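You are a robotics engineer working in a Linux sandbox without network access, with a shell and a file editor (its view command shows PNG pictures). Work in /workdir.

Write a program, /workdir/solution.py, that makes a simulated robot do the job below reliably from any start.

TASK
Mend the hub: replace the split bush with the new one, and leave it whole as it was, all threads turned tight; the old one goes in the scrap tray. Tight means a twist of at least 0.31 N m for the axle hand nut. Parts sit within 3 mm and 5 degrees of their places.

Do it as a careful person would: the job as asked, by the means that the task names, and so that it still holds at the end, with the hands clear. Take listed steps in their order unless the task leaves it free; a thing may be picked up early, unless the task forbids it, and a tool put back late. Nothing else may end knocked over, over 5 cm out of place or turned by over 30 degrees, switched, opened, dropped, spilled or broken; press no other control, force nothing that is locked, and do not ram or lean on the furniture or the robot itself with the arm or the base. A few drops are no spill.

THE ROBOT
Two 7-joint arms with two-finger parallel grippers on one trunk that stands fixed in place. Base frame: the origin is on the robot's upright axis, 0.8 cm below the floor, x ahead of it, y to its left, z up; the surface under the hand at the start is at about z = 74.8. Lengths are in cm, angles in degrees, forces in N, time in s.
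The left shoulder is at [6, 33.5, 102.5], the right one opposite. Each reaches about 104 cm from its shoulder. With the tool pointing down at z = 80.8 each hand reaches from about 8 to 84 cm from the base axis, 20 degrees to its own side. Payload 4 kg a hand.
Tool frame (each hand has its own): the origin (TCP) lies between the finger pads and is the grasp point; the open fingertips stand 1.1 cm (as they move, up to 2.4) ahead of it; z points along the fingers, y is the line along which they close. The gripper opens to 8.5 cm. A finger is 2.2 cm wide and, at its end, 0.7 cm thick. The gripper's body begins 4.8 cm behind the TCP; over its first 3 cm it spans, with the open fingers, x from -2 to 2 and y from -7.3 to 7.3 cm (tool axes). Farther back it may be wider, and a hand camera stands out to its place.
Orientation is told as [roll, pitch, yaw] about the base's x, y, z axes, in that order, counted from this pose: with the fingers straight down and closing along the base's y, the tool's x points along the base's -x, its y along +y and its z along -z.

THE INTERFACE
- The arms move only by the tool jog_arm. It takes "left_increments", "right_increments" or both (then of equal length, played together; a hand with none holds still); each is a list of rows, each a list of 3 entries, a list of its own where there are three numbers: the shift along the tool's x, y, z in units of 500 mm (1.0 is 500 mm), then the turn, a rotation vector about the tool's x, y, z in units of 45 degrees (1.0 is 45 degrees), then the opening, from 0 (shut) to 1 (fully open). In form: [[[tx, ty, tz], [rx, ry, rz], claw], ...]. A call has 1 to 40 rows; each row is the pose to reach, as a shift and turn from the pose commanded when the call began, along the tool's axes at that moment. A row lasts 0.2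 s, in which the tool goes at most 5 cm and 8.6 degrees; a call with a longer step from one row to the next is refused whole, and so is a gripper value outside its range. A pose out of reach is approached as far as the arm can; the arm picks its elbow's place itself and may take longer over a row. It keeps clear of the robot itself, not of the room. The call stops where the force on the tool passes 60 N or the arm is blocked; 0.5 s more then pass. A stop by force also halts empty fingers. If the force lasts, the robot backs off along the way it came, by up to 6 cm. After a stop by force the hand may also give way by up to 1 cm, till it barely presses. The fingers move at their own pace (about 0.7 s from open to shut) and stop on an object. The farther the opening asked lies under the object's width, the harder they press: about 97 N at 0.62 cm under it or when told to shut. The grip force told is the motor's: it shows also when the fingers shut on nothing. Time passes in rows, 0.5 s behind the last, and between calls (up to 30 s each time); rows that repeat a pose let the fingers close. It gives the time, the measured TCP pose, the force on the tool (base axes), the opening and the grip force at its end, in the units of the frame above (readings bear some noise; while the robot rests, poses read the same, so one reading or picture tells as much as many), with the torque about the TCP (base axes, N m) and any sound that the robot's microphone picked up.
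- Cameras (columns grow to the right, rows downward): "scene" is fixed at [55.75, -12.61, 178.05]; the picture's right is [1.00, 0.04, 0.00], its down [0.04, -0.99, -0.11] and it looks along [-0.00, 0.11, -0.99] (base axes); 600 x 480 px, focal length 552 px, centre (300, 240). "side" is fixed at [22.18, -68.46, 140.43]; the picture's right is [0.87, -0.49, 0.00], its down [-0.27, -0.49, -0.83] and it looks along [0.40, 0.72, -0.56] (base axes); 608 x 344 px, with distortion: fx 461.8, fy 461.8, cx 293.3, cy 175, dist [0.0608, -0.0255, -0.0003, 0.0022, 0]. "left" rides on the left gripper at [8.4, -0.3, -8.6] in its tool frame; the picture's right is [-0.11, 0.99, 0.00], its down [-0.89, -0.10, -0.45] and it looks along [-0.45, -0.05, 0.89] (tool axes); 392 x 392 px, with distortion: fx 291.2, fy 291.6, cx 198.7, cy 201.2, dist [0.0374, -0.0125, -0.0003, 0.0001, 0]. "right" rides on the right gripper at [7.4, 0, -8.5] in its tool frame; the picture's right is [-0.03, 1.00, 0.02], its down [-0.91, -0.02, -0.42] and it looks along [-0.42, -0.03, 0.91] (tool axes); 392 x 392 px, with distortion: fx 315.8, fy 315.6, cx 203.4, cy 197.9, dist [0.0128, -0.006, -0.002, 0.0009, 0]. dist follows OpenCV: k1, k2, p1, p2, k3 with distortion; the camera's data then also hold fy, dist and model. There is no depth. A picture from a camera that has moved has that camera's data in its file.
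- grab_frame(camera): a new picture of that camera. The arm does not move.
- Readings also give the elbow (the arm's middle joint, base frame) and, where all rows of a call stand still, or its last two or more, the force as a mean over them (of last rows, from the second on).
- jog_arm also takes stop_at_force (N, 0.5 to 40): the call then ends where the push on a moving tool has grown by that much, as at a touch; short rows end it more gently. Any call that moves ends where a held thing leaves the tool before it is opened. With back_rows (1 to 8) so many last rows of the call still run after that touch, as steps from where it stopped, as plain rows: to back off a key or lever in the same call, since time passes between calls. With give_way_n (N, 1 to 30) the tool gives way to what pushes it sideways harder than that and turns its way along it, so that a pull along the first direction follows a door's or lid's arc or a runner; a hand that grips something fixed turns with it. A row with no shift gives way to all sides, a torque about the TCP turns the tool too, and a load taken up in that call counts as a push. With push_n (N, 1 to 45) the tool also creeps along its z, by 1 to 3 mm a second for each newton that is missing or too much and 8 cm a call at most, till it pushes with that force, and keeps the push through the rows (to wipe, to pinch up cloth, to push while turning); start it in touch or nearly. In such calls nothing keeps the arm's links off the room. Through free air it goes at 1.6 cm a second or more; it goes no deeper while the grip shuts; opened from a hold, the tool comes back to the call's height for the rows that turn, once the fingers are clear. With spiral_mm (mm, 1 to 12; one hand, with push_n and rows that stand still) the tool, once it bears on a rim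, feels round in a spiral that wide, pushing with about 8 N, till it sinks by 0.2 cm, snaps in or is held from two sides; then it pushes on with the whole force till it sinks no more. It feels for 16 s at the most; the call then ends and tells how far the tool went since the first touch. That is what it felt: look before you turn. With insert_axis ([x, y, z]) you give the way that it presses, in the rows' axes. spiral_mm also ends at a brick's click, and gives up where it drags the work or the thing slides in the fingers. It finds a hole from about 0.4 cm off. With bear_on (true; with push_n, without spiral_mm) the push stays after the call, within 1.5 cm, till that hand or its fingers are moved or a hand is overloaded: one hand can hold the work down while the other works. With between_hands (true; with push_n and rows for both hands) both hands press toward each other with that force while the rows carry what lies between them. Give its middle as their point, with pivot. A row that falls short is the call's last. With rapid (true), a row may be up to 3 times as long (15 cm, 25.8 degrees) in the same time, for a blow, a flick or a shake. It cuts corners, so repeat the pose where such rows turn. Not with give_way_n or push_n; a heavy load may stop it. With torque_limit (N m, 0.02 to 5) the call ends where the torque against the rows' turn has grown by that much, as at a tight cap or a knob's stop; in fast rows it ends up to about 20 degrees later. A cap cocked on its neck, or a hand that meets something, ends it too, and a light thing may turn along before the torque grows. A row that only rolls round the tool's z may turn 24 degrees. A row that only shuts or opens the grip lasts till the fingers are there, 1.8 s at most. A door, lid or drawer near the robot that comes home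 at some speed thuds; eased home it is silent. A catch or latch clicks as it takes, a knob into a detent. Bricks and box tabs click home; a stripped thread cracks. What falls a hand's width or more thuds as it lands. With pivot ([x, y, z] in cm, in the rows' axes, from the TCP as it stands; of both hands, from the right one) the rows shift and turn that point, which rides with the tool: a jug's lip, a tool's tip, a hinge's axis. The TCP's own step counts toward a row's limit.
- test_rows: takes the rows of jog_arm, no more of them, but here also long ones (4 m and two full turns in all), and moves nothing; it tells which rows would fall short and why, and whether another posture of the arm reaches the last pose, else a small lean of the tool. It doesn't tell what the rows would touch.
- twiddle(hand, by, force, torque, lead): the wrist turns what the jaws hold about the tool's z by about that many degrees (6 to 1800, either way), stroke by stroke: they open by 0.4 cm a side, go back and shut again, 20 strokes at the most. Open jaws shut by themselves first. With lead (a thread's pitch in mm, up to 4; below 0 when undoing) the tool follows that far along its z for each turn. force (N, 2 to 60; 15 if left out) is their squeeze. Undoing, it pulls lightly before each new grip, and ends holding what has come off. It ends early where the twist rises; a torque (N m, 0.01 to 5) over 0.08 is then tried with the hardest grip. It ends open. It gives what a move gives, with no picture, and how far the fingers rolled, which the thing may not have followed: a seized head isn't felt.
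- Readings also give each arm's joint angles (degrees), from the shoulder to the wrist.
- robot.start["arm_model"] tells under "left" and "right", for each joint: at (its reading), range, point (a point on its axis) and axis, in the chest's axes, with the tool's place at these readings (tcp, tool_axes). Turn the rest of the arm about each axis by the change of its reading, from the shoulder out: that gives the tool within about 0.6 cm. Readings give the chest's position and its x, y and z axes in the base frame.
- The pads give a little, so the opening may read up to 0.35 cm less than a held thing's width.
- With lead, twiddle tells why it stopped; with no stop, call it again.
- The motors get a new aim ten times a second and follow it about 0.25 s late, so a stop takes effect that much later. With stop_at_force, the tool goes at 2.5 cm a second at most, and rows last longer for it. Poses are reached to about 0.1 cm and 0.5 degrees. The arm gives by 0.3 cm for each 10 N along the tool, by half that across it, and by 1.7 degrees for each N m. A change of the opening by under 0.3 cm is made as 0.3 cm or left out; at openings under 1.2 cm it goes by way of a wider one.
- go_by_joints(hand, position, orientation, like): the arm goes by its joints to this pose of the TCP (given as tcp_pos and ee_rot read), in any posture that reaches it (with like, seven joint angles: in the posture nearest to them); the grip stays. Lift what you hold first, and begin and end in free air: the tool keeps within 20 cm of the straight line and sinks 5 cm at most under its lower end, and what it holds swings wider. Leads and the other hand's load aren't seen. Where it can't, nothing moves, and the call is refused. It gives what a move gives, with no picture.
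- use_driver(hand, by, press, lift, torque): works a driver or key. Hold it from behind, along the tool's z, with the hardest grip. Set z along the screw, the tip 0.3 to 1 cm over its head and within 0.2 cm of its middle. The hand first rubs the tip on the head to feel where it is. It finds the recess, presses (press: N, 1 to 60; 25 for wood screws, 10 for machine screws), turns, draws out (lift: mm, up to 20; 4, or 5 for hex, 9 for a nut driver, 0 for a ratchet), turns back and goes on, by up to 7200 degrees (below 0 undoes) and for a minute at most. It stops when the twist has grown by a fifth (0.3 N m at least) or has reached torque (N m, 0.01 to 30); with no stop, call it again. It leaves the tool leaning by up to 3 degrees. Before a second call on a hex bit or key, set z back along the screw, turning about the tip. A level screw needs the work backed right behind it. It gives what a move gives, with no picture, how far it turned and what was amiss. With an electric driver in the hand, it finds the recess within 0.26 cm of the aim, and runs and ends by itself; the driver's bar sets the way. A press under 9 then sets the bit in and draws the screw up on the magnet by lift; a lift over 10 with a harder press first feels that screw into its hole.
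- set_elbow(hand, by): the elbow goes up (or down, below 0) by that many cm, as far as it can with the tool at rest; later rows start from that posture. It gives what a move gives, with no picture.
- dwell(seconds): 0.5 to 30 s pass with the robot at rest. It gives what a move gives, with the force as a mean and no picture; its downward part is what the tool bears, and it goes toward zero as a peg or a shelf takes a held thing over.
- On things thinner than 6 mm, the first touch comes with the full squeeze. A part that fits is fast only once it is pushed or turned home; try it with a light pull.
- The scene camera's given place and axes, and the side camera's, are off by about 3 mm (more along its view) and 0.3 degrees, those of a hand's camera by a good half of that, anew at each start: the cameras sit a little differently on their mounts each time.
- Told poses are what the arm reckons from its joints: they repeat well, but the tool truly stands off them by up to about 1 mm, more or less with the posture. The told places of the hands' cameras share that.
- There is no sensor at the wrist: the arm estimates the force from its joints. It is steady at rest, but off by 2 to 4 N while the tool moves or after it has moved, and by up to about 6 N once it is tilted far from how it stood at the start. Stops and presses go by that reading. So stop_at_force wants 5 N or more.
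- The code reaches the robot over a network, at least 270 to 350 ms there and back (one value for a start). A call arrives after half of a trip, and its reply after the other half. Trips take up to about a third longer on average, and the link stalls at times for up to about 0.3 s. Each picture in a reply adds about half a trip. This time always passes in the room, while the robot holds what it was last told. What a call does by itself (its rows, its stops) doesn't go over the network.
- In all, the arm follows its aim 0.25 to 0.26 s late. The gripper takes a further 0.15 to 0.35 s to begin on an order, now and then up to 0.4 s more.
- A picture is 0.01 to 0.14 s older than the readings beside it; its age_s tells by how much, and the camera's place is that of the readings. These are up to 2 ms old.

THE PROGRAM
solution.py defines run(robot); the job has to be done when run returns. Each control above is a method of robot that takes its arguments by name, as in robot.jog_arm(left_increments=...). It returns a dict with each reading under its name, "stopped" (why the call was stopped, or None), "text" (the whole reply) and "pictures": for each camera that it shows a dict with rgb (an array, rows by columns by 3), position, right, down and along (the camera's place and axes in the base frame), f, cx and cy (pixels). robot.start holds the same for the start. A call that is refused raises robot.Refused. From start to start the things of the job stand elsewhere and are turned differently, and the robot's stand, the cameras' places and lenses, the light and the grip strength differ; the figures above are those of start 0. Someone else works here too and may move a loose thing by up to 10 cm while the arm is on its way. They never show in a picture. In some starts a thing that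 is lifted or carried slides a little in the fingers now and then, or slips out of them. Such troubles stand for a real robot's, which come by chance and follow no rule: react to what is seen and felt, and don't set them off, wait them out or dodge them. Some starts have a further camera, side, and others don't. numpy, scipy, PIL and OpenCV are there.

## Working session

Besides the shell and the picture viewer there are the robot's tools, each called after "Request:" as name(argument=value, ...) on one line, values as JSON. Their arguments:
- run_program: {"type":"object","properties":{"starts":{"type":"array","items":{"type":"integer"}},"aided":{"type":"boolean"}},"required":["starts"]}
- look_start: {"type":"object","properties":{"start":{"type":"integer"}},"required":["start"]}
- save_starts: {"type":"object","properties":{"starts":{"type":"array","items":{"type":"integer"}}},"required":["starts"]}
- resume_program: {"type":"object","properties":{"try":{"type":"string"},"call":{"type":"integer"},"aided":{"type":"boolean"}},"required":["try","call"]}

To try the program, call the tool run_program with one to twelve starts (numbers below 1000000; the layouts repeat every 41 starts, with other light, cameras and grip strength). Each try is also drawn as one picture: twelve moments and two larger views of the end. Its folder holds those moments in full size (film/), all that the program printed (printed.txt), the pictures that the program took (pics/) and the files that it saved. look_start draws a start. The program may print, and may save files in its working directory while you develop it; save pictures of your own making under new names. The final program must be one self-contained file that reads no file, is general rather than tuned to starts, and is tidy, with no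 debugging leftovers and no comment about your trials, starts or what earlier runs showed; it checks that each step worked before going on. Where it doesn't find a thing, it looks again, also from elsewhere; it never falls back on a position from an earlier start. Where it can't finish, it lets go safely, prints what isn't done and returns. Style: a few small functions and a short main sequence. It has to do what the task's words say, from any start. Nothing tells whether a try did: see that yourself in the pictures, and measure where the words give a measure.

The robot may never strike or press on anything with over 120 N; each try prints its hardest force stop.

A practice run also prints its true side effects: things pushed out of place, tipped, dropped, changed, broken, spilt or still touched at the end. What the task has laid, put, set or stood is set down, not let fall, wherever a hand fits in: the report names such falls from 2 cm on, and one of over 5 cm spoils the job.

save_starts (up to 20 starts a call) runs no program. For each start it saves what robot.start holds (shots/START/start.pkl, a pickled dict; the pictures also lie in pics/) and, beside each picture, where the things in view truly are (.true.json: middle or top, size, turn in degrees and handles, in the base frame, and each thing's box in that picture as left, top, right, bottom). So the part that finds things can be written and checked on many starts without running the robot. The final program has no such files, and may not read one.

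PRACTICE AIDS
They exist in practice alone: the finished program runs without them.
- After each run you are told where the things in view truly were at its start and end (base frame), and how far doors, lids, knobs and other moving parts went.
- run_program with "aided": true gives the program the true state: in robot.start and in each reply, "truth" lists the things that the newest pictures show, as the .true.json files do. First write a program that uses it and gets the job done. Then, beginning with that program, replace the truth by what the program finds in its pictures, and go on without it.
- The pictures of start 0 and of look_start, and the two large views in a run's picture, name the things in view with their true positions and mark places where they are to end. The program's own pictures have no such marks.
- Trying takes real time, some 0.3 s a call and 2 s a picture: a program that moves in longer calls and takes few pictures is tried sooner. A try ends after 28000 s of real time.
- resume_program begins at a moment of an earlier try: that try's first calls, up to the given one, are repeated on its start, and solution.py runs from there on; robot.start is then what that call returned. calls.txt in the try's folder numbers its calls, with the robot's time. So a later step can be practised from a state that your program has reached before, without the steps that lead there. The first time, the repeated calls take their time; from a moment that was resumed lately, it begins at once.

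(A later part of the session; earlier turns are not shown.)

```bash
cd /workdir && cat src/5_*.py; ls src dev; cat dev/mk.sh dev/mkdrop.sh
```

```text
# ---------------------------------------------------------------- handling

class Job(Bench):
    """The handling of the parts. Each step can be begun again after a Retry."""

    def __init__(self, robot):
        super().__init__(robot)
        self.held, self.hold = None, None  # the part in the fingers, and its pose as seen from the TCP

    def seat(self, part):
        if part.standing in (OLD_BUSH, NEW_BUSH):
            return self.bush_seat
        seat = self.hub.raised(part.seat * self.scale)
        return seat if part is SPROCKET else self.facing(seat)

    def grasp(self, part, pose):
        """The pose of the TCP that grips the part. The hand leans back as far as it must to reach the part
        and its seat; for the heavy sprocket it leans well back, which spares the shoulder's strength."""
        if part is SPROCKET:
            pitch = np.clip(2 * (apart(pose.pos, self.arm.shoulder) - 30), 0, 40) * (norm(pose.lean) < 15)
            pose = self.facing(pose)
        else:
            feet = pose.pos, self.seat(part).pos
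            pitch = max(norm(self.arm.reaching(Pose(foot + 5 * UP), foot).lean) for foot in feet)
        corner = FINGER_WIDTH / 2 * np.sin(np.radians(pitch))
        tips = Pose(part.grip * self.scale * UP + corner * (UP - AHEAD), turn(pitch * ACROSS))
        return self.arm.reaching(pose @ tips @ Pose(finger_length(part.width * self.scale) * UP), pose.pos)

    def holding(self, pose):
        """The pose of the TCP that has the held part at pose."""
        return self.arm.reaching(pose @ self.hold.inverse(), pose.pos)

    def grips(self, part):
        return not self.arm.opening and abs(self.arm.width - part.width * self.scale) < 0.45

    def open_for(self, part):
        self.arm.set_opening(part.width * self.scale + (2.2 if part is SPROCKET else 1.3))

    def hover(self, part, pose):
        self.open_for(part)
        if part is SPROCKET:  # high up the wrist is well bent, so it doesn't flip as the elbow swings
            self.travel(self.grasp(part, pose).at_height(self.table + LOOKOUT_HEIGHT))
            self.arm.lower_elbow()
        self.travel(self.grasp(part, pose).raised(4.5))

    def close_on(self, part, pose, grasp=None):
        """Comes down round the part and grips it."""
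        grasp = grasp or self.grasp(part, pose)
        self.arm.go(grasp.raised(3), tolerance=0.1)
        if self.arm.feel(grasp, 0.5, 10) and self.arm.pose.pos[2] > grasp.pos[2] + 0.4:
            raise Retry(f"the fingers met something at the {part.name}")
        self.arm.set_opening(0)
        if not self.grips(part):
            raise Retry(f"the fingers missed the {part.name}")
        self.held, self.hold = part, self.arm.pose.inverse() @ pose

    def check_grip(self):
        if not self.grips(self.held):
            raise Retry(f"the {self.held.name} is out of the fingers")

    def held_pose(self):
        """Sees how far the held part has slid, and where it is."""
        pose = self.plumb(self.held, self.arm.pose @ self.hold, -1.4, 0.6)
        self.hold = self.arm.pose.inverse() @ pose
        return pose

    def work_loose(self):
        """Draws the gripped bush from its tight seat by twisting it to and fro under a light pull."""
        start = self.arm.pose
        sway = [(start @ self.hold).turned(10 * np.sin(row * np.pi / 6)) @ self.hold.inverse() for row in range(1, 13)]
        for pull in (8, 12, 14, 16, 20, 25):
            self.arm.push(sway, -pull)
            if self.arm.pose.pos[2] > start.pos[2] + 0.8:
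                return
        raise Trouble("the split bush does not come out")

    def lift(self):
        self.arm.go(self.arm.pose.raised(2.0), 0.4)
        self.arm.rise(self.clear_height, 1.5)
        self.check_grip()

    def roomiest(self, part, pose):
        """The pose of a small part, turned so that the fingers and the camera have most room."""
        room, easy = self.room(part.standing), self.arm.easy_yaw(pose.pos)
        probes = np.array([[0, 3, 0], [0, -3, 0], [0, 6, 0], [0, -6, 0], [-10, 0, 0]])

        def ease(pose):
            points, twist = pose.apply(probes), wrap(pose.yaw - easy)
            from_axle = min(apart(points[:4], self.hub.pos).min(), 8)
            return np.minimum(self.on_map(room, points), 2.5).sum() + from_axle - (twist / 120) ** 4

        if part.outline is ON_ITS_SIDE:
            return min((pose, pose.turned(180)), key=lambda pose: abs(wrap(pose.yaw - easy)))
        if part is SPROCKET or norm(self.arm.reaching(pose.raised(9), pose.pos).lean) > 1:
            return pose if part is SPROCKET else self.facing(pose)
        return max((self.facing(pose).turned(angle) for angle in range(-120, 121, 30)), key=ease)

    def pick_up(self, part):
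        """Finds a loose part, makes sure of it from close by, and takes it."""
        for pose, views in self.search(part):
            self.places[part] = pose
            self.hover(part, self.roomiest(part, pose))
            near = self.arm.picture()
            shape, pose = make_out(views + [near], part, pose, self.scale)
            if pose.pos[2] < self.table + 0.5 and norm(pose.lean) < 3:
                pose = upright(at_height(pose.pos, self.table), pose.yaw)
            pose, share = fit_pose([near], shape.outline, pose, self.scale, [0.3, 0.3, 0, 0, 0, 2], (6, 4, 2))
            if share > 0.42:
                break
        else:
            raise Trouble(f"the {part.name} is nowhere to be seen")
        self.close_on(shape, self.roomiest(shape, pose))
        if shape is not part:
            self.turn_upright()
            raise Retry(f"the {part.name} had fallen over")
        self.hold = self.arm.pose.inverse() @ self.plumb(part, self.arm.pose @ self.hold, 0, 0, 0.3)
        self.lift()

    def carry(self, pose):
        """Brings the held part over pose, clear of the axle."""
        self.arm.go(self.holding(pose.at_height(self.axle_top + 2.5)))
        self.check_grip()

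    def release(self):
        self.open_for(self.held)
        self.held = None
        self.arm.go(self.arm.pose.raised(5), 1.5)

    def set_down(self, pose):
        """Lowers the held part till it stands at pose, and lets go."""
        self.arm.go(self.holding(pose.raised(5)))
        touched = self.arm.feel(self.holding(pose.raised(-1.5)))
        self.check_grip()
        rest = self.arm.pose @ self.hold
        if not touched or rest.pos[2] > pose.pos[2] + 1 and self.held_pose().pos[2] > pose.pos[2] + 1:
            raise Retry(f"the {self.held.name} did not come to rest where it should")
        self.places[self.held.standing] = rest
        self.release()

    def park(self):
        spot = self.free_spot(self.held.standing).turned(self.hold.yaw)
        self.carry(spot)
        self.set_down(spot)

    def turn_upright(self):
        """Rights the gripped part at a roomy spot. For each quarter turn the hand takes it from low on one
        side and swings over to the other."""
        part = self.held
        self.lift()
        spot = self.free_spot(part.standing, 14)
        spot = max((spot.turned(90), spot.turned(-90)), key=lambda pose: apart(pose.apply(AHEAD), self.hub.pos))
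        self.carry(spot)
        self.set_down(spot)
        halves = self.scale * np.array([[part.radius, part.height / 2], [part.height / 2, part.radius]])
        for length, height in halves[-part.quarters:]:
            tips = Pose(1.2 * UP - min(length - 0.8, 0.95) * AHEAD, turn(60 * ACROSS))
            self.close_on(part, spot, spot @ tips @ Pose(finger_length(part.width * self.scale) * UP))
            self.hold = self.hold @ Pose(height * UP - length * AHEAD, turn(90 * ACROSS))
            self.arm.go(self.arm.pose.raised(5), 1.0)
            self.set_down(spot)

    def let_go(self):
        """Opens the fingers where they are, and leaves."""
        if not self.arm.opening:
            self.arm.set_opening(min(self.arm.width + 1.3, FULL_OPENING))
        self.go_aside(self.arm)

    def stand_by(self):
        """Parks what is still held, or notes where it was lost, and gets ready for a step."""
        if self.held:
            self.arm.jog([self.arm.pose] * 3)
        if self.held and self.arm.width > 1.6:
            self.arm.rise(self.clear_height, 1.0)
            self.park()
        elif self.held:
            self.places[self.held.standing], self.held = self.arm.pose @ self.hold, None
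        self.let_go()
        self.arm.unwind()

    def look_round(self):
        self.survey()
        self.touch_table()
        self.measure_hub()

    def nut_on_axle(self):
        """Sees from just above how high the nut is."""
        self.hover(NUT, self.seat(NUT).raised(1))
        return self.seat(NUT).raised(self.plumb(NUT, self.seat(NUT), -0.2, 2.0).pos[2] - self.seat(NUT).pos[2])

    def turn_nut(self, nut, angle, **options):
        self.arm.go(self.grasp(NUT, nut), 1.0, 0.1)
        return self.arm.twiddle(by=angle, lead=np.sign(angle) * 10 * THREAD_PITCH * self.scale, **options)

    def remove_nut(self):
        """Unscrews the nut till a light pull lifts it, and parks it."""
        if NUT in self.places:
            return self.remove(NUT)
        for _ in range(10):
            nut = self.nut_on_axle()
            if nut.pos[2] > self.table + THREAD_MOUTH * self.scale - 0.2:
                self.close_on(NUT, nut)
                if not self.arm.feel(self.arm.pose.raised(2), 0.2, 12):
                    break
                self.release()
            if "still held" in self.turn_nut(nut, -1800) and not self.arm.feel(self.arm.pose.raised(2), 0.2, 12):
                self.held, self.hold = NUT, self.grasp(NUT, nut).inverse() @ nut
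                break
        else:
            raise Trouble("the hand nut does not come off")
        self.lift()
        self.park()

    def take(self, part):
        """Takes a part off the hub, or from where it has got to since."""
        if part in self.places:
            return self.pick_up(part)
        self.hover(part, self.seat(part))
        self.close_on(part, self.seat(part))
        if part is OLD_BUSH:
            self.work_loose()
        self.lift()

    def remove(self, part):
        self.take(part)
        self.park()

    def scrap_bush(self):
        self.find_tray()
        self.bush_seat = self.bush_seat or self.find_split_bush()
        self.take(OLD_BUSH)
        floor = self.facing(self.find_tray().raised(TRAY_FLOOR))
        self.carry(floor)
        self.set_down(floor)
        inside = self.find_tray().inverse().apply(self.places[OLD_BUSH].pos)
        if (abs(inside[:2]) > np.array(TRAY_SIZE) / 2 - 1).any():
            raise Retry("the split bush is not in the tray")

    def insert(self, seat, slack, forces):
        """Lowers the held part onto its seat; where it catches, feels for the way in and presses."""
        self.carry(seat)
        self.held_pose()
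        self.arm.go(self.holding(seat.at_height(self.axle_top + 0.5)))
        if not self.arm.feel(self.holding(seat.raised(2.2)), 0.5):
            self.held_pose()
            self.arm.go(self.holding(seat.raised(2.0)), tolerance=0.06)
            self.arm.feel(self.holding(seat.raised(-0.5)), 0.2)
        for force in forces:
            if self.held_pose().pos[2] < seat.pos[2] + slack:
                return
            self.arm.press(force, spiral_mm=3)
        if self.held_pose().pos[2] > seat.pos[2] + slack:
            raise Retry(f"the {self.held.name} does not go home")

    def fit(self, part):
        """Puts a part on the hub; the nut is only laid on the mouth of its thread."""
        self.pick_up(part)
        seat, slack, forces = self.seat(part), 0.2, (12, 30, 45)
        if part is NUT:
            seat, slack, forces = seat.raised((THREAD_MOUTH - NUT.seat) * self.scale), 0.7, (8, 8)
        if part is SPROCKET:
            seat = seat.turned(72 * round(wrap(self.arm.easy_yaw(seat.pos) + self.hold.yaw - seat.yaw) / 72))
        if abs(norm(self.hold.lean) - norm(self.grasp(part, seat).lean)) > 4:
            raise Retry(f"the {part.name} has to be gripped afresh")
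        self.insert(seat, slack, forces)
        if part is NEW_BUSH:
            self.arm.press(40)
        self.places[part] = seat
        self.release()
        if self.plumb(part, seat, -0.4, 1.6, 0.05).pos[2] > seat.pos[2] + slack + 0.1:
            raise Retry(f"the {part.name} is not home")
        del self.places[part]

    def tighten_nut(self):
        """Runs the nut down till it is seen to be seated and takes the full twist once more."""
        tight = False
        for _ in range(12):
            nut = self.nut_on_axle()
            seated = nut.pos[2] < self.seat(NUT).pos[2] + 0.35
            if tight and not seated:
                tight = False
                self.turn_nut(nut, -360)
                continue
            was_tight, tight = tight, "torque asked" in self.turn_nut(nut, 1800, torque=TIGHTENING_TORQUE)
            if tight and was_tight:
                return
        raise Trouble("the hand nut does not come tight")

    def persist(self, step, *arguments):
        """Does a step, beginning it again when a part was missed, moved or lost."""
        for _ in range(6):
            try:
                self.stand_by()
                return step(*arguments)
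            except Retry as mishap:
                print(f"Trying again: {mishap}.")
        raise Trouble("it went wrong too often")

    def withdraw(self):
        """Lowers anything still held till it rests, lets go and takes the hand clear."""
        with suppress(Trouble, self.robot.Refused):
            if self.held:
                self.arm.feel(self.arm.pose.raised(self.table - self.arm.pose.pos[2]), 0.5)
        with suppress(Trouble, self.robot.Refused):
            self.let_go()


def run(robot):
    job = Job(robot)
    steps = [("measure the hub", job.look_round),
             ("take off the hand nut", job.remove_nut),
             ("take off the spacer", job.remove, SPACER),
             ("take off the sprocket", job.remove, SPROCKET),
             ("scrap the split bush", job.scrap_bush),
             ("fit the new bush", job.fit, NEW_BUSH),
             ("fit the sprocket", job.fit, SPROCKET),
             ("fit the spacer", job.fit, SPACER),
             ("fit the hand nut", job.fit, NUT),
             ("tighten the hand nut", job.tighten_nut)]
    try:
        while steps:
            job.persist(*steps[0][1:])
            steps.pop(0)
        print("The hub is mended.")
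    except (Trouble, robot.Refused) as trouble:
        print(f"Stopped: {trouble}. Not done: {', '.join(step[0] for step in steps)}.")
    job.withdraw()
dev:
aided.py
arm0.py
b.py
base.py
cal.py
cap.py
e1.py
e10.py
e11.py
e12.py
e2.py
e3.py
e4.py
e5.py
e6.py
e7.py
e8.py
e9.py
ed.py
kin.py
lg.py
logwrap.py
mk.sh
mkdrop.sh
mont.py
probe.py
show.py
slides.py
sol.py
stats.py
track.py
v0.py

src:
1_geometry.py
2_vision.py
3_arm.py
4_bench.py
5_job.py
cd /workdir; cat src/*.py > dev/sol.py; cat src/*.py > solution.py; [ "$1" = final ] || cat dev/logwrap.py >> solution.py; python3 -c "import solution"
cd /workdir; sh dev/mk.sh; echo "_DROPS.update($1); _SEED = ${2:-0}" >> solution.py
```

```bash
cd /workdir && cat dev/logwrap.py dev/ed.py dev/probe.py dev/lg.py dev/track.py dev/show.py; sh dev/mk.sh
```

```text
# ---- development wrapper ----
import pickle as _pk, traceback as _tb, time as _time, sys as _sys
_inner_run = run
_notes = []
_W = []
_DROPS = {}; _SEED = 0; _RNG = []; _DONE = set()
_print = print
def print(*a, **k): _print(*[x.replace('Trying again: the ', '').replace('part slipped out of the fingers', 'slip').replace('; the commanded pose is now the measured one', '') if isinstance(x, str) else x for x in a], end=' ')
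class _Log:
    def __init__(s, robot):
        s._r = robot; s.start = robot.start; s.Refused = robot.Refused; s.log = []; s._keep('start', {}, robot.start)
    def _keep(s, name, kw, r):
        q = dict(r); q['pictures'] = {c: dict(p, rgb=cv2.imencode('.png', p['rgb'])[1]) for c, p in r.get('pictures', {}).items()}
        st = []; f = _sys._getframe(2); job = None
        while f and f.f_code.co_name not in ('run','body'):
            st.append(f.f_code.co_name); f = f.f_back
        if f: job = f.f_locals.get('job')
        if job is not None:
            tp = lambda p: None if p is None else (p.pos.copy(), p.rot.copy())
            q['job'] = dict(table=job.table, scale=job.scale, hub=tp(job.hub), side=job.arm.side, mount=job.arm.mount.copy(), held=job.held and job.held.name, hold=tp(job.hold), seat=tp(job.bush_seat), places={k.name: tp(v) for k, v in job.places.items()}, opening=job.arm.opening)
        s.log.append((name, {k: (v if 'increments' not in k else (len(v), v[-1])) for k, v in kw.items()}, q, st[::-1]))
    def __getattr__(s, name):
        f = getattr(s._r, name)
        def g(**kw):
            if _DROPS and name == 'jog_arm':
                st = []; fr = _sys._getframe(1)
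                while fr.f_code.co_name not in ('run', 'body'): st.append(fr.f_code.co_name); fr = fr.f_back
                job = fr.f_locals['job']; key = job.arm.side + '_increments'
                if job.held and 'turn_upright' not in st and ('carry' in st or ('lift' in st and 'rise' in st)) and len(kw[key]) > 4:
                    if not _RNG: _RNG.append(np.random.default_rng(int(job.hub.pos[0] * 1000) + _SEED))
                    tag = (job.held.name, 'fit' in st)
                    if tag not in _DONE and _RNG[0].random() < _DROPS.get(job.held.name, 0) * (1 if 'carry' in st else .25):
                        _DONE.add(tag); rows = kw[key][:_RNG[0].integers(2, len(kw[key]))]
                        rows = [[a, b, (job.arm.width + 1) / 8.5 if k >= len(rows) - 2 else c] for k, (a, b, c) in enumerate(rows)]
                        rows += [rows[-1]] * 4 + [[rows[-1][0], rows[-1][1], 0]] * 5
                        r = dict(f(**{key: rows})); r['stopped'] = 'TEST: the held thing left the tool'; s._keep(name, kw, r); return r
            r = f(**kw); s._keep(name, kw, r); return r
        return g
def _note(**kw): _W[0].log[-1][2].setdefault('notes', []).append(kw)
_fp = fit_pose
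def fit_pose(views, outline, pose, *a, **k):
    p, share = _fp(views, outline, pose, *a, **k)
    _note(pos=p.pos.round(2).tolist(), lean=p.lean[:2].round(1).tolist(), yaw=round(float(p.yaw), 1), share=round(float(share), 2)); return p, share
_ti = Trouble.__init__
def _init(s, *a):
    _ti(s, *a); _note(trouble=a[0]); print('@', len(_W[0].log) - 1, end=' ')
Trouble.__init__ = _init
def run(robot):
    w = _Log(robot); _W.append(w); t0 = _time.process_time()
    try: _inner_run(w)
    except Exception as e: print('CRASH', repr(e), [(f.name, f.lineno) for f in _tb.extract_tb(e.__traceback__)][-4:])
    finally:
        _pk.dump(w.log, open('log.pkl', 'wb')); print('cpu', round(_time.process_time()-t0), 'calls', len(w.log), 'presses', [i for i, l in enumerate(w.log) if 'push_n' in l[1]])
def sub(fn,*pairs):
    s=open(fn).read()
    for a,b in zip(pairs[::2],pairs[1::2]):
        assert s.count(a)==1,(fn,a,s.count(a)); s=s.replace(a,b)
    open(fn,'w').write(s)
def between(fn,a,b,new):
    s=open(fn).read(); i=s.index(a); j=s.index(b,i+1) if b else len(s); open(fn,'w').write(s[:i]+new+s[j:])
G,V,A,B,J=['/workdir/src/'+f for f in('1_geometry.py','2_vision.py','3_arm.py','4_bench.py','5_job.py')]
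# usage: python3 dev/probe.py RUN CALL body.py -> solution.py that rebuilds the job state and runs body(job)
import sys,pickle,glob,base64,numpy as np; sys.path.insert(0,'dev')
from lg import load
import cv2
L=load(sys.argv[1]); i=int(sys.argv[2]); J=L[i][2]['job']; S=L[0][2]
sc=[r['pictures']['scene'] for n,kw,r,st in L if kw.get('camera')=='scene' and 'survey' in st][-1]
enc=lambda p:dict(p,rgb=cv2.imencode('.jpg',p['rgb'],[1,95])[1])
blob=base64.b64encode(pickle.dumps((J,{k:S[k] for k in('arm_model','chest position')},{c:enc(p) for c,p in S['pictures'].items()},enc(sc)))).decode()
src=''.join(open(f).read() for f in sorted(glob.glob('src/*.py')))
src+=f'''
import pickle,base64
def say(a,tag='',st=''): print(tag,a.pose.pos.round(2),a.pose.lean[:2].round(1),round(a.yaw,1),'F',a.force,'w',a.width,str(st)[-70:])
def rebuild(robot):
    J,S,P,sc=pickle.loads(base64.b64decode({blob!r}))
    dec=lambda p:dict(p,rgb=cv2.imdecode(p['rgb'],1))
    r=robot.dwell(seconds=.5)
    robot.start=dict(r,**S); robot.start['pictures']={{c:dec(p) for c,p in P.items()}}
    job=Job(robot); N={{p.name:p for p in (SPROCKET,NUT,SPACER,OLD_BUSH,NEW_BUSH,TRAY)}}
    job.table,job.scale,job.hub=J['table'],J['scale'],Pose(*J['hub']); job.arms.sort(key=lambda a:a.side!=J['side']); job.arm.mount=J['mount']; job.arm.opening=J['opening']
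    job.held=N.get(J['held']); job.hold=J['hold'] and Pose(*J['hold']); job.bush_seat=J['seat'] and Pose(*J['seat']); job.places={{N[k]:Pose(*v) for k,v in J['places'].items()}}
    job.bare=bare_table(View(dec(sc)),job.grid,job.hub.pos)
    return job
'''+open(sys.argv[3]).read()+'\ndef run(robot): body(rebuild(robot))\n'+open('dev/logwrap.py').read()
open('solution.py','w').write(src)
import pickle,sys,numpy as np,cv2,glob
from scipy.spatial.transform import Rotation as Rot
def load(d,pics=True):
    if not d.startswith('runs'): d='runs/'+d
    L=pickle.load(open(glob.glob(d+'/**/log.pkl',recursive=True)[0],'rb'))
    last={}
    for n,kw,r,st in L:
        if pics:
            for p in r['pictures'].values(): p['rgb']=cv2.imdecode(p['rgb'],1)
        for k,v in last.items():
            if k.startswith(('left_','right_')) or k=='t': r.setdefault(k,v)
        last=r
    return L
def hand(L):
    for n,kw,r,st in L:
        if kw.get('camera') in('left','right'): return kw['camera']
    return L[-1][2]['job']['side']
def f(v): return ','.join('%g'%x for x in v)
if __name__=='__main__':
    L=load(sys.argv[1],False); h=hand(L); print('==',sys.argv[1],h,'scale %.3f table %.2f'%(*(L[-1][2].get('job',{}).get(k,0) for k in('scale','table')),))
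    for i in range(int(sys.argv[2]),min(len(L),int(sys.argv[3])+1)):
        n,kw,r,st=L[i]; N=r.get('notes',[]); F=[x for x in N if 'share' in x]
        where='>'.join(x for x in st if x not in('call','jog','move','picture','persist','<genexpr>','first'))[-30:]
        if n=='grab_frame':
            b=max(F,key=lambda x:x['share']) if F else None
            print(i,where,'PIC',kw['camera'][:2],*([f(b['pos']),'ln',f(b['lean']),'sh',b['share']] if b else []),*[x['trouble'] for x in N if 'trouble' in x])
        else: print(i,int(r['t']),where,*[f'{k[:4]}={v:.3g}' for k,v in kw.items() if k in('by','push_n','spiral_mm')],f(r[h+'_tcp_pos']),'R',f(r[h+'_ee_rot']),'F',f(r[h+'_contact_force']),'w',r[h+'_gripper_width'],(r['stopped'] or '').split('): ')[-1][:45],r.get('fingers rolled',''),*([f(r[h+'_joint angles'])] if 'j' in sys.argv[4:] else []),*([l for l in r['text'].split('\n') if not l.startswith(('left','right','chest','t:','stopped'))] if 'push_n' in kw else []))
import sys; sys.path.insert(0,'dev')
from lg import *
L=load(sys.argv[1]); last={}
for i,(n,kw,r,st) in enumerate(L):
    for t in r.get('truth',[]):
        if t['name'] in sys.argv[2:] and 'centre' in t:
            k=(tuple(t['centre']),t['tilt'])
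            if not any(np.linalg.norm(np.array(k[0])-o[0])<.25 and abs(k[1]-o[1])<3 for o in last.setdefault(t['name'],[])): print(i,t['name'][-6:],t['centre'],t['tilt'],end='; '); last[t['name']].append(k)
import sys; sys.path.insert(0,'dev')
from lg import *
# show.py cols scale RUN:i,j RUN:k
T=[]
for a in sys.argv[3:]:
    run,ii=a.split(':'); L=load(run)
    for i in ii.split(','):
        im=list(L[int(i)][2]['pictures'].values())[0]['rgb'][...,::-1]; s=float(sys.argv[2])*392/im.shape[1]
        im=cv2.resize(im,None,fx=s,fy=s,interpolation=cv2.INTER_AREA if s<1 else cv2.INTER_CUBIC); n=round(392*float(sys.argv[2]))
        t=np.zeros((n,n,3),np.uint8); t[:im.shape[0],:im.shape[1]]=im[:n,:n]; cv2.putText(t,f'{run[9:]}:{i}',(3,14),0,.5,(255,0,255),1); T.append(t)
c=int(sys.argv[1]); T+=[T[0]*0]*(-len(T)%c)
cv2.imwrite('pics/m.png',np.vstack([np.hstack(T[k:k+c]) for k in range(0,len(T),c)]))
```

Request:
run_program(starts=[15,19,23,24], aided=true)

```text
start 15: the program ran to its end; ended at 617 s after 178 calls; force stops 0; side effects: none; picture: runs/020_start15/film.png
truly, at the start (base frame, cm): bush middle [52.8, -5.9, 75.5], turned 146.0 degrees; pinned sprocket middle [65.6, -11.4, 80.3], turned -87.0 degrees; axle spacer middle [65.6, -11.3, 83.3], turned -87.0 degrees; axle hand nut middle [65.6, -11.3, 85.2], turned -155.0 degrees; cush scrap top [63.5, 2.8, 74.6], turned -78.0 degrees; scrap tray middle [63.5, 2.8, 75.7], turned -78.0 degrees
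truly, at the end (base frame, cm): bush middle [61.5, -11.5, 78.3], turned -87.0 degrees; bush middle [52.8, -5.9, 75.5], turned 147.0 degrees; bush middle [69.0, -13.6, 78.3], turned -87.0 degrees; bush middle [68.8, -8.8, 78.3], turned -87.0 degrees; bush middle [64.1, -7.5, 78.3], turned -87.0 degrees; pinned sprocket middle [44.5, -22.5, 76.5], turned -2.0 degrees; axle spacer middle [44.4, -22.5, 79.5], turned -2.0 degrees; axle hand nut middle [48.8, 4.9, 76.3], turned 64.0 degrees; split bush middle [64.5, -15.3, 78.3], turned -87.0 degrees; cush scrap top [63.5, 2.8, 74.6], turned -78.0 degrees
@ 65 slip. @ 99 fingers missed the hand nut. @ 150 hand nut is not seen where it should be. @ 158 hand nut is not seen where it should be. @ 166 hand nut is not seen where it should be. @ 174 hand nut is not seen where it should be. @ 174 Stopped: it went wrong too often. Not done: take off the hand nut, take off the spacer, take off the sprocket, scrap the split bush, fit the new bush, fit the sprocket, fit the spacer, fit the hand nut, tighten the hand nut. cpu 36 calls 179 presses []

start 19: the program ran to its end; ended at 470 s after 113 calls; force stops 1, the hardest at 60 N; side effects: none; picture: runs/020_start19/film.png
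truly, at the start (base frame, cm): bush middle [57.4, -13.4, 75.6], turned -71.0 degrees; pinned sprocket middle [70.6, -9.6, 80.6], turned -90.0 degrees; axle spacer middle [70.6, -9.5, 83.7], turned -90.0 degrees; axle hand nut middle [70.6, -9.5, 85.4], turned -90.0 degrees; cush scrap top [56.8, 5.2, 74.6], turned 56.0 degrees; scrap tray middle [56.8, 5.2, 75.6], turned 56.0 degrees
truly, at the end (base frame, cm): bush middle [57.4, -13.4, 75.6], turned -71.0 degrees; pinned sprocket middle [70.6, -9.6, 80.6], turned -89.0 degrees; axle spacer middle [46.9, -18.3, 74.9], turned -90.0 degrees; axle hand nut middle [48.3, -7.9, 75.1], turned -94.0 degrees; cush scrap top [56.8, 5.2, 74.6], turned 56.0 degrees
@ 99 slip. @ 101 arm did not get where it was sent: stopped in row 10 (right hand): the arm was blocked (hand on something outside). @ 103 arm did not get where it was sent: stopped in row 10 (right hand): the force on the tool passed its limit at 60 N (the readings are from after the stop). @ 105 arm did not get where it was sent: stopped in row 10 (right hand): the arm was blocked (hand on something outside). @ 107 arm did not get where it was sent: stopped in row 10 (right hand): the arm was blocked (hand on something outside). @ 109 arm did not get where it was sent: stopped in row 10 (right hand): the arm was blocked (hand on something outside). @ 109 Stopped: it went wrong too often. Not done: take off the sprocket, scrap the split bush, fit the new bush, fit the sprocket, fit the spacer, fit the hand nut, tighten the hand nut. cpu 2 calls 114 presses []

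start 23: the program ran to its end; ended at 1138 s after 338 calls; force stops 0; side effects: none; picture: runs/020_start23/film.png
truly, at the start (base frame, cm): bush middle [74.1, -7.6, 74.4], turned -37.0 degrees; pinned sprocket middle [64.3, -13.9, 79.2], turned -94.0 degrees; axle spacer middle [64.3, -13.8, 82.1], turned -94.0 degrees; axle hand nut middle [64.3, -13.8, 84.0], turned -110.0 degrees; cush scrap top [63.5, 8.4, 73.5], turned 100.0 degrees; scrap tray middle [63.5, 8.4, 74.6], turned 100.0 degrees
truly, at the end (base frame, cm): bush middle [60.3, -13.4, 77.2], turned -95.0 degrees; bush middle [62.7, -17.5, 77.2], turned -94.0 degrees; bush middle [67.4, -16.4, 77.2], turned -95.0 degrees; bush middle [67.8, -11.6, 77.2], turned 176.0 degrees; bush middle [63.5, -9.8, 77.2], turned -94.0 degrees; pinned sprocket middle [64.4, -13.8, 79.2], turned -96.0 degrees; axle spacer middle [64.4, -13.7, 82.1], turned -155.0 degrees; axle hand nut middle [64.3, -13.8, 83.7], turned -8.0 degrees; split bush middle [63.6, 8.5, 74.8], turned 68.0 degrees; cush scrap top [63.5, 8.4, 73.5], turned 100.0 degrees
@ 210 slip. The hub is mended. cpu 27 calls 339 presses [143, 185, 240]

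start 24: the program ran to its end; ended at 1094 s after 317 calls; force stops 0; side effects: none; picture: runs/020_start24/film.png
truly, at the start (base frame, cm): bush middle [55.1, -24.8, 75.1], turned 60.0 degrees; pinned sprocket middle [66.2, -34.4, 80.0], turned -104.0 degrees; axle spacer middle [66.2, -34.3, 83.0], turned -104.0 degrees; axle hand nut middle [66.2, -34.3, 84.9], turned 100.0 degrees; cush scrap top [66.7, -12.7, 74.2], turned -34.0 degrees
truly, at the end (base frame, cm): bush middle [62.1, -33.3, 77.9], turned -104.0 degrees; bush middle [64.0, -37.8, 77.9], turned -104.0 degrees; bush middle [68.9, -37.4, 77.9], turned 38.0 degrees; bush middle [70.1, -32.7, 77.9], turned -104.0 degrees; bush middle [65.9, -30.1, 77.9], turned -104.0 degrees; pinned sprocket middle [66.2, -34.3, 80.0], turned -104.0 degrees; axle spacer middle [66.2, -34.3, 83.0], turned -106.0 degrees; axle hand nut middle [66.2, -34.3, 84.6], turned -19.0 degrees; split bush middle [66.9, -12.7, 75.5], turned 163.0 degrees; cush scrap top [66.7, -12.7, 74.2], turned -34.0 degrees
The hub is mended. cpu 23 calls 318 presses [139, 181]
```

```bash
cd /workdir && python3 dev/lg.py 020_start15 60 160 | cut -c1-170; python3 dev/track.py 020_start15 'axle hand nut' 'pinned sprocket'
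```

```text
== 020_start15 right scale 1.003 table 74.22
60 302 remove_nut>lift>go 65.68,-11.46,92.07 R -0.2,0.5,19.9 F -0.2,2.4,-0.6 w 4.16  
61 311 remove_nut>lift>rise>go 65.62,-11.42,93.37 R 0.3,0,102.8 F 0.2,1.2,-1.1 w 4.16  
62 314 remove_nut>lift>rise>go 65.76,-11.48,93.8 R -0.3,0.8,20.3 F 0.3,1,-1.5 w 4.16  
63 remove_nut>park>free_spot>room PIC sc
64 >park>free_spot>free_spot>room PIC sc
65 321 remove_nut>park>carry>go 49.39,-14.39,91.37 R 0,0.3,-168.7 F 0.7,0.9,0.3 w 3.08 the held thing left the tool; the commanded p 
66 323 stand_by 49.39,-14.39,91.36 R 0,0.2,-168.8 F 0.6,1.1,0.2 w 0.0  
67 325 stand_by>let_go>set_opening 49.39,-14.39,91.37 R 0,0.2,-168.8 F 0.7,1,0.2 w 1.28  
68 326 and_by>let_go>go_aside>rise>go 49.37,-14.37,93.79 R 0,0.2,-168.8 F 0.3,0.9,-0.4 w 1.28  
69 330 stand_by>let_go>go_aside>go 33.04,-52.24,107.99 R -0.3,0.2,143.7 F 0.5,2.3,-0.5 w 1.28  
70 331 stand_by>unwind 33.06,-52.21,107.98 R -0.2,0.2,143.8 F 0.6,2.2,-0.5 w 1.28  
71 335 ck_up>search>look_at>travel>go 49.45,-14.36,108.31 R 0.1,0.1,142.9 F 0.3,-0.2,-0.1 w 1.28  
72 ve>take>pick_up>search>look_at PIC ri
73 340 ck_up>search>look_at>travel>go 49.4,-14.47,108.22 R 0.2,0.2,-97.1 F 0.4,1.6,0.3 w 1.28  
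74 ve>take>pick_up>search>look_at PIC ri
75 ove>take>pick_up>roomiest>room PIC sc
76 347 _up>hover>open_for>set_opening 49.39,-14.47,108.22 R 0.2,0.2,-97.1 F 0.4,1.5,0.2 w 5.4  
77 351 e>take>pick_up>hover>travel>go 63.34,-10.62,93.68 R -0.2,-0.4,171.1 F -0.9,0.8,-0.2 w 5.4  
78 355 take>pick_up>hover>travel>feel 63.42,-10.73,86.1 R 0.2,0.1,171.1 F 0.5,2.1,1.7 w 5.4  
79 remove_nut>remove>take>pick_up PIC ri 63.67,-10.94,79.68 ln 0,0 sh 0.35
80 358 likely_places>go_aside>rise>go 63.43,-10.71,93.82 R 0.2,0.2,171.1 F 0.4,1.4,-1 w 5.4  
81 363 arch>likely_places>go_aside>go 33,-52.32,107.99 R -0.2,0.1,143.7 F 0.1,2.1,-0.6 w 5.4  
82 e>pick_up>search>likely_places PIC sc
83 e>pick_up>search>likely_places PIC si
84 370 ck_up>search>look_at>travel>go 49.21,5.83,108 R 0.4,0,161.8 F 1,1.1,-1 w 5.4  
85 ve>take>pick_up>search>look_at PIC ri
86 375 ck_up>search>look_at>travel>go 49.34,5.64,108.25 R 0,0.1,-77.8 F 0.1,0.7,0.9 w 5.4  
87 ve>take>pick_up>search>look_at PIC ri
88 384 ck_up>search>look_at>travel>go 52.53,-5.42,108.24 R -0.4,-0.2,150.3 F -0.9,1.7,-0.2 w 5.4  
89 ve>take>pick_up>search>look_at PIC ri
90 389 ck_up>search>look_at>travel>go 52.53,-5.39,108.15 R 0,-0.1,-89.2 F -0.1,0.8,0.2 w 5.4  
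91 ve>take>pick_up>search>look_at PIC ri
92 ove>take>pick_up>roomiest>room PIC sc
93 397 e>take>pick_up>hover>travel>go 52.73,-5.94,93.79 R 0.2,-0.1,179.8 F 1.2,1.2,0 w 5.4  
94 402 take>pick_up>hover>travel>feel 52.8,-5.9,81.91 R 0.2,0,179.9 F 0.3,1.3,0.7 w 5.4  
95 remove_nut>remove>take>pick_up PIC ri 52.66,-5.93,75.02 ln 0,0 sh 0.69
96 ove>take>pick_up>roomiest>room PIC sc
97 410 emove>take>pick_up>close_on>go 52.61,-5.95,80.46 R 0.4,0.1,-29.7 F 1.1,1.8,0.7 w 5.4  
98 412 ove>take>pick_up>close_on>feel 52.49,-5.91,77.39 R -0.1,-0.2,-29.8 F 0.1,0.7,1.1 w 5.4  
99 415 e>pick_up>close_on>set_opening 52.51,-5.91,77.44 R 0,-0.2,-29.8 F 0,0.7,1.3 w 2.48  
100 416 stand_by>let_go>set_opening 52.51,-5.91,77.44 R 0,-0.2,-29.8 F 0,0.7,1.2 w 3.76  
101 419 and_by>let_go>go_aside>rise>go 52.58,-5.9,93.83 R 0,-0.2,-29.8 F 0.9,1.5,-1.1 w 3.76  
102 425 stand_by>let_go>go_aside>go 32.9,-52.1,108.08 R 0.1,-0.1,143.5 F 1.1,2.2,-0.2 w 3.76  
103 428 stand_by>unwind 32.93,-52.07,108.09 R 0.2,-0.1,143.6 F 0.8,1.9,-0.1 w 3.76  
104 433 ck_up>search>look_at>travel>go 52.82,-5.95,108.28 R 0.1,0.1,149.9 F -0.1,1.8,0.4 w 3.76  
105 ve>take>pick_up>search>look_at PIC ri
106 438 ck_up>search>look_at>travel>go 52.73,-5.88,108.2 R 0.2,0.2,-90 F 0.1,0.3,-0.4 w 3.76  
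107 ve>take>pick_up>search>look_at PIC ri
108 ove>take>pick_up>roomiest>room PIC sc
109 444 _up>hover>open_for>set_opening 52.73,-5.88,108.22 R 0.2,0.2,-90.1 F 0.1,0.4,-0.4 w 5.47  
110 447 e>take>pick_up>hover>travel>go 52.58,-6,93.72 R 0,0.3,-29.9 F 0.7,1.2,0.1 w 5.47  
111 452 take>pick_up>hover>travel>feel 52.72,-6.05,82.57 R 0,0.2,-29.9 F 0.3,0.8,2.2 w 5.47  
112 remove_nut>remove>take>pick_up PIC ri 52.7,-6.04,75.14 ln 0,0 sh 0.59
113 456 likely_places>go_aside>rise>go 52.72,-6.01,93.84 R -0.2,-0.2,-29.9 F -0.1,1.7,-1.7 w 5.47  
114 462 arch>likely_places>go_aside>go 32.82,-52.18,107.87 R -0.2,-0.2,143.5 F 1.5,2,0.2 w 5.47  
115 e>pick_up>search>likely_places PIC sc
116 e>pick_up>search>likely_places PIC si
117 469 ck_up>search>look_at>travel>go 49.26,5.78,107.97 R 0.4,0,161.8 F 0.5,1.3,0.6 w 5.47  
118 ve>take>pick_up>search>look_at PIC ri
119 474 ck_up>search>look_at>travel>go 49.29,5.77,108.29 R 0.3,0.2,-78.1 F 0.8,0.7,-0.2 w 5.47  
120 ve>take>pick_up>search>look_at PIC ri
121 483 ck_up>search>look_at>travel>go 52.64,-5.39,108.27 R -0.2,0.1,150.9 F -0.1,1.9,-0.1 w 5.47  
122 ve>take>pick_up>search>look_at PIC ri
123 488 ck_up>search>look_at>travel>go 52.52,-5.5,108.17 R 0,-0.1,-89.9 F 1.2,1.6,0.6 w 5.47  
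124 ve>take>pick_up>search>look_at PIC ri
125 ove>take>pick_up>roomiest>room PIC sc
126 495 e>take>pick_up>hover>travel>go 52.54,-5.93,93.76 R -0.3,0.3,-29.9 F 0.9,0.8,0.5 w 5.47  
127 501 take>pick_up>hover>travel>feel 52.59,-5.89,81.35 R -0.1,-0.1,-30 F -0.8,0.3,1.4 w 5.47  
128 remove_nut>remove>take>pick_up PIC ri 52.65,-6.05,74.84 ln 0,0 sh 0.66
129 505 >search>look_at>travel>rise>go 52.53,-5.99,93.8 R 0,-0.1,-29.9 F 1,1.5,0.2 w 5.47  
130 510 ck_up>search>look_at>travel>go 37.36,16.98,108.17 R -0.2,-0.1,178 F 0.6,1.7,0.4 w 5.47  
131 ve>take>pick_up>search>look_at PIC ri
132 515 ck_up>search>look_at>travel>go 37.47,16.95,108.25 R 0,0,-61.9 F 0.1,1.2,-0.6 w 5.47  
133 ve>take>pick_up>search>look_at PIC ri
134 525 ck_up>search>look_at>travel>go 61.97,9.43,108.27 R -10.3,5.9,156.7 F -0.3,1.4,-0.5 w 5.47  
135 ve>take>pick_up>search>look_at PIC ri
136 530 ck_up>search>look_at>travel>go 61.92,9.39,108.24 R 10,5.6,-82.5 F 0.1,0.7,0.4 w 5.47  
137 ve>take>pick_up>search>look_at PIC ri
138 539 ck_up>search>look_at>travel>go 59.57,-18.47,108.33 R 0.1,0.1,135.1 F 0.5,1,0.2 w 5.47  
139 ve>take>pick_up>search>look_at PIC ri
140 544 ck_up>search>look_at>travel>go 59.38,-18.46,108.2 R -0.1,0,-105.1 F 1,0.7,0.8 w 5.47  
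141 ve>take>pick_up>search>look_at PIC ri
142 ove>take>pick_up>roomiest>room PIC sc
143 554 e>take>pick_up>hover>travel>go 65.38,-11.59,93.68 R 0,-0.1,109.7 F 0.8,0.8,0.8 w 5.47  
144 557 take>pick_up>hover>travel>feel 65.37,-11.69,88.6 R 0,-0.1,109.7 F 0.9,2.3,2.3 w 5.47  
145 remove_nut>remove>take>pick_up PIC ri 65.41,-11.4,81.33 ln 0,0 sh 0.46
146 ove>take>pick_up>roomiest>room PIC sc
147 560 emove>take>pick_up>close_on>go 65.34,-11.28,86.75 R 0,-0.1,109.8 F 1.2,0.4,0.5 w 5.47  
148 562 ove>take>pick_up>close_on>feel 65.48,-11.22,83.73 R 0.1,0.3,110.1 F -0.1,0.3,1.3 w 5.47  
149 564 e>pick_up>close_on>set_opening 65.49,-11.22,83.78 R 0,0.3,110 F 0.3,0.2,1.6 w 4.36  
150 _nut>remove>take>pick_up>plumb PIC ri 65.45,-11.27,81.33 ln 0,0 sh 0.28 the hand nut is not seen where it should be
151 566 stand_by 65.49,-11.22,83.78 R 0,0.3,110 F 0.7,0.6,0.4 w 4.36  
152 569 stand_by>rise>go 65.46,-11.3,93.73 R 0,0.3,110 F -0.2,0.1,-6.7 w 4.36  
153 stand_by>park>free_spot>room PIC sc
154 >park>free_spot>free_spot>room PIC sc
155 574 stand_by>park>carry>go 48.2,-14.63,91.17 R -0.1,0.4,-156.7 F 1.6,0.7,-5.2 w 4.36  
156 576 stand_by>park>set_down>go 48.11,-14.63,81.72 R 0,0.4,-156.7 F 1.2,2.2,-5.5 w 4.36  
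157 579 stand_by>park>set_down>feel 48.14,-14.59,80.23 R -0.3,0.4,-156.7 F 0.2,0.3,-4.1 w 4.36 the force on the tool changed by as much as w 
158 >park>set_down>held_pose>plumb PIC ri 48.22,-14.65,77.39 ln 0.3,0 sh 0.28 the hand nut is not seen where it should be
159 581 stand_by 48.17,-14.56,80.24 R 0.1,0.3,-156.7 F 1.3,0.3,-3.9 w 4.36  
160 585 stand_by>rise>go 48.1,-14.56,93.76 R 0.2,0.3,-156.7 F 1,1.2,-6.2 w 4.36  
0 rocket [65.6, -11.4, 80.3] 0; 0 nd nut [65.6, -11.3, 85.2] 0; 35 nd nut [65.6, -11.3, 85.5] 0; 43 nd nut [65.6, -11.3, 85.9] 0; 56 nd nut [65.5, -11.3, 86.4] 0; 57 nd nut [65.6, -11.3, 87.9] 1; 58 nd nut [65.6, -11.4, 88.3] 0; 59 nd nut [65.6, -11.2, 89.9] 0; 60 nd nut [65.6, -11.5, 90.3] 0; 61 nd nut [65.7, -11.5, 91.6] 0; 62 nd nut [65.7, -11.5, 92.1] 1; 65 nd nut [48.1, 2.4, 76.4] 89; 66 nd nut [48.8, 4.9, 76.3] 90; 152 rocket [65.5, -11.5, 90.2] 0; 155 rocket [48.4, -14.5, 87.7] 0; 156 rocket [48.4, -14.5, 78.2] 0; 157 rocket [48.5, -14.5, 76.8] 3; 160 rocket [48.4, -14.4, 90.3] 3; 163 rocket [39.5, -9.0, 87.8] 4; 164 rocket [39.3, -9.0, 78.1] 3; 165 rocket [39.4, -9.0, 76.5] 0; 168 rocket [39.3, -9.1, 89.9] 0; 171 rocket [44.4, -22.6, 87.3] 0; 172 rocket [44.4, -22.5, 77.8] 0; 173 rocket [44.5, -22.5, 76.5] 0; 
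```

```bash
cd /workdir && python3 dev/lg.py 020_start19 88 104 j| cut -c1-220
```

```text
== 020_start19 right scale 1.055 table 74.20
88 409 stand_by>let_go>go_aside>go 32.87,-46.28,108 R -0.1,-0.1,154.5 F -0.4,1.4,0.6 w 4.6   -12.8,-1.7,13.4,101.9,0.3,79.8,0.6
89 411 stand_by>unwind 32.89,-46.26,108 R 0,0,154.5 F -0.4,1.5,0.6 w 4.6   -12.7,-1.7,13.4,101.9,0.4,79.8,0.6
90 412 ake>hover>open_for>set_opening 32.89,-46.26,108 R 0,0,154.5 F -0.4,1.4,0.5 w 6.68   -12.7,-1.7,13.4,101.9,0.4,79.8,0.6
91 417 remove>take>hover>travel>go 70.04,-9.7,108.23 R -0.1,40.2,-160.1 F 0.7,-0.2,-1.2 w 6.68   17.1,25.4,-4.3,80.5,3.5,34,-2.5
92 418 remove>take>hover>lower_elbow by=30 70.02,-9.73,108.25 R -0.1,40.2,-160.1 F 0.7,-0.2,-1.2 w 6.68   17,25.4,-4.3,80.6,3.5,33.9,-2.5
93 422 remove>take>hover>lower_elbow by=-12 70.02,-9.75,108.21 R -0.2,40.1,-160.2 F 1.4,0.6,0 w 6.68   -18.2,52.2,-87.7,79.1,80.5,65.4,-46.9
94 424 remove>take>hover>travel>go 70.03,-9.77,94.38 R 0,40,-159.6 F -0.1,1.2,-1.1 w 6.68   -18.5,60.5,-78.4,92.6,95.8,54.8,-62.2
95 428 remove>take>hover>travel>feel 70,-9.72,88.13 R -0.1,40,-159.6 F 1.2,0.2,-0.5 w 6.68   -17.5,65.2,-73.6,96,105,51.8,-69.8
96 429 remove>take>close_on>go 70.02,-9.74,86.57 R -0.1,39.9,-160.2 F 0.7,1,1.4 w 6.68   -17,66.4,-72.3,96.5,107.4,51.6,-72.3
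97 431 remove>take>close_on>feel 70.08,-9.78,83.66 R -0.1,39.9,-159.7 F 1.5,0.7,1.4 w 6.68   -16.8,69.5,-71,97.2,111.9,51.1,-74.4
98 433 move>take>close_on>set_opening 70.07,-9.75,83.67 R -0.2,39.9,-159.7 F 1.2,0.6,1.1 w 4.43   -16.8,69.5,-71,97.2,111.9,51,-74.4
99 436 remove>take>lift>go 70.02,-9.76,85.74 R 0.2,40.3,-159.5 F 1.7,1.8,1 w 3.4 the held thing left the tool; the commanded p  -17,67.3,-71.9,97.1,109.4,51.3,-73.1
100 437 stand_by 70.04,-9.72,85.7 R 0.1,40.2,-159.5 F 1.2,3.1,0.6 w 2.08   -17,67.4,-71.9,97,109.3,51.2,-72.9
101 440 stand_by>rise>go 70.22,-9.69,85.73 R -1.3,36,-160.3 F 2.2,1.8,-0.4 w 2.08 the arm was blocked (hand on something outsid  -16.6,68.1,-74,92.3,100.7,53,-64.4
102 442 stand_by 70.21,-9.68,85.74 R -1.1,36,-160.3 F 3,3.9,-1.8 w 2.08   -16.5,68,-73.8,92.4,100.9,53.1,-64.8
103 445 stand_by>rise>go 70.36,-9.69,85.78 R -2.3,32.2,-160.5 F 2.2,1.4,-2.5 w 2.12 the force on the tool passed its limit at 60   -16,69,-75.9,87.8,94.1,55.8,-57.2
104 446 stand_by 70.34,-9.69,85.79 R -2,32.2,-160.5 F 2.8,-1.3,-2 w 2.08   -15.9,68.9,-75.7,87.9,94.3,55.9,-57.6
```

```bash
cd /workdir && python3 dev/show.py 3 1.3 020_start15:82,85,87,79,95,145
```

```text
(no output)
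```

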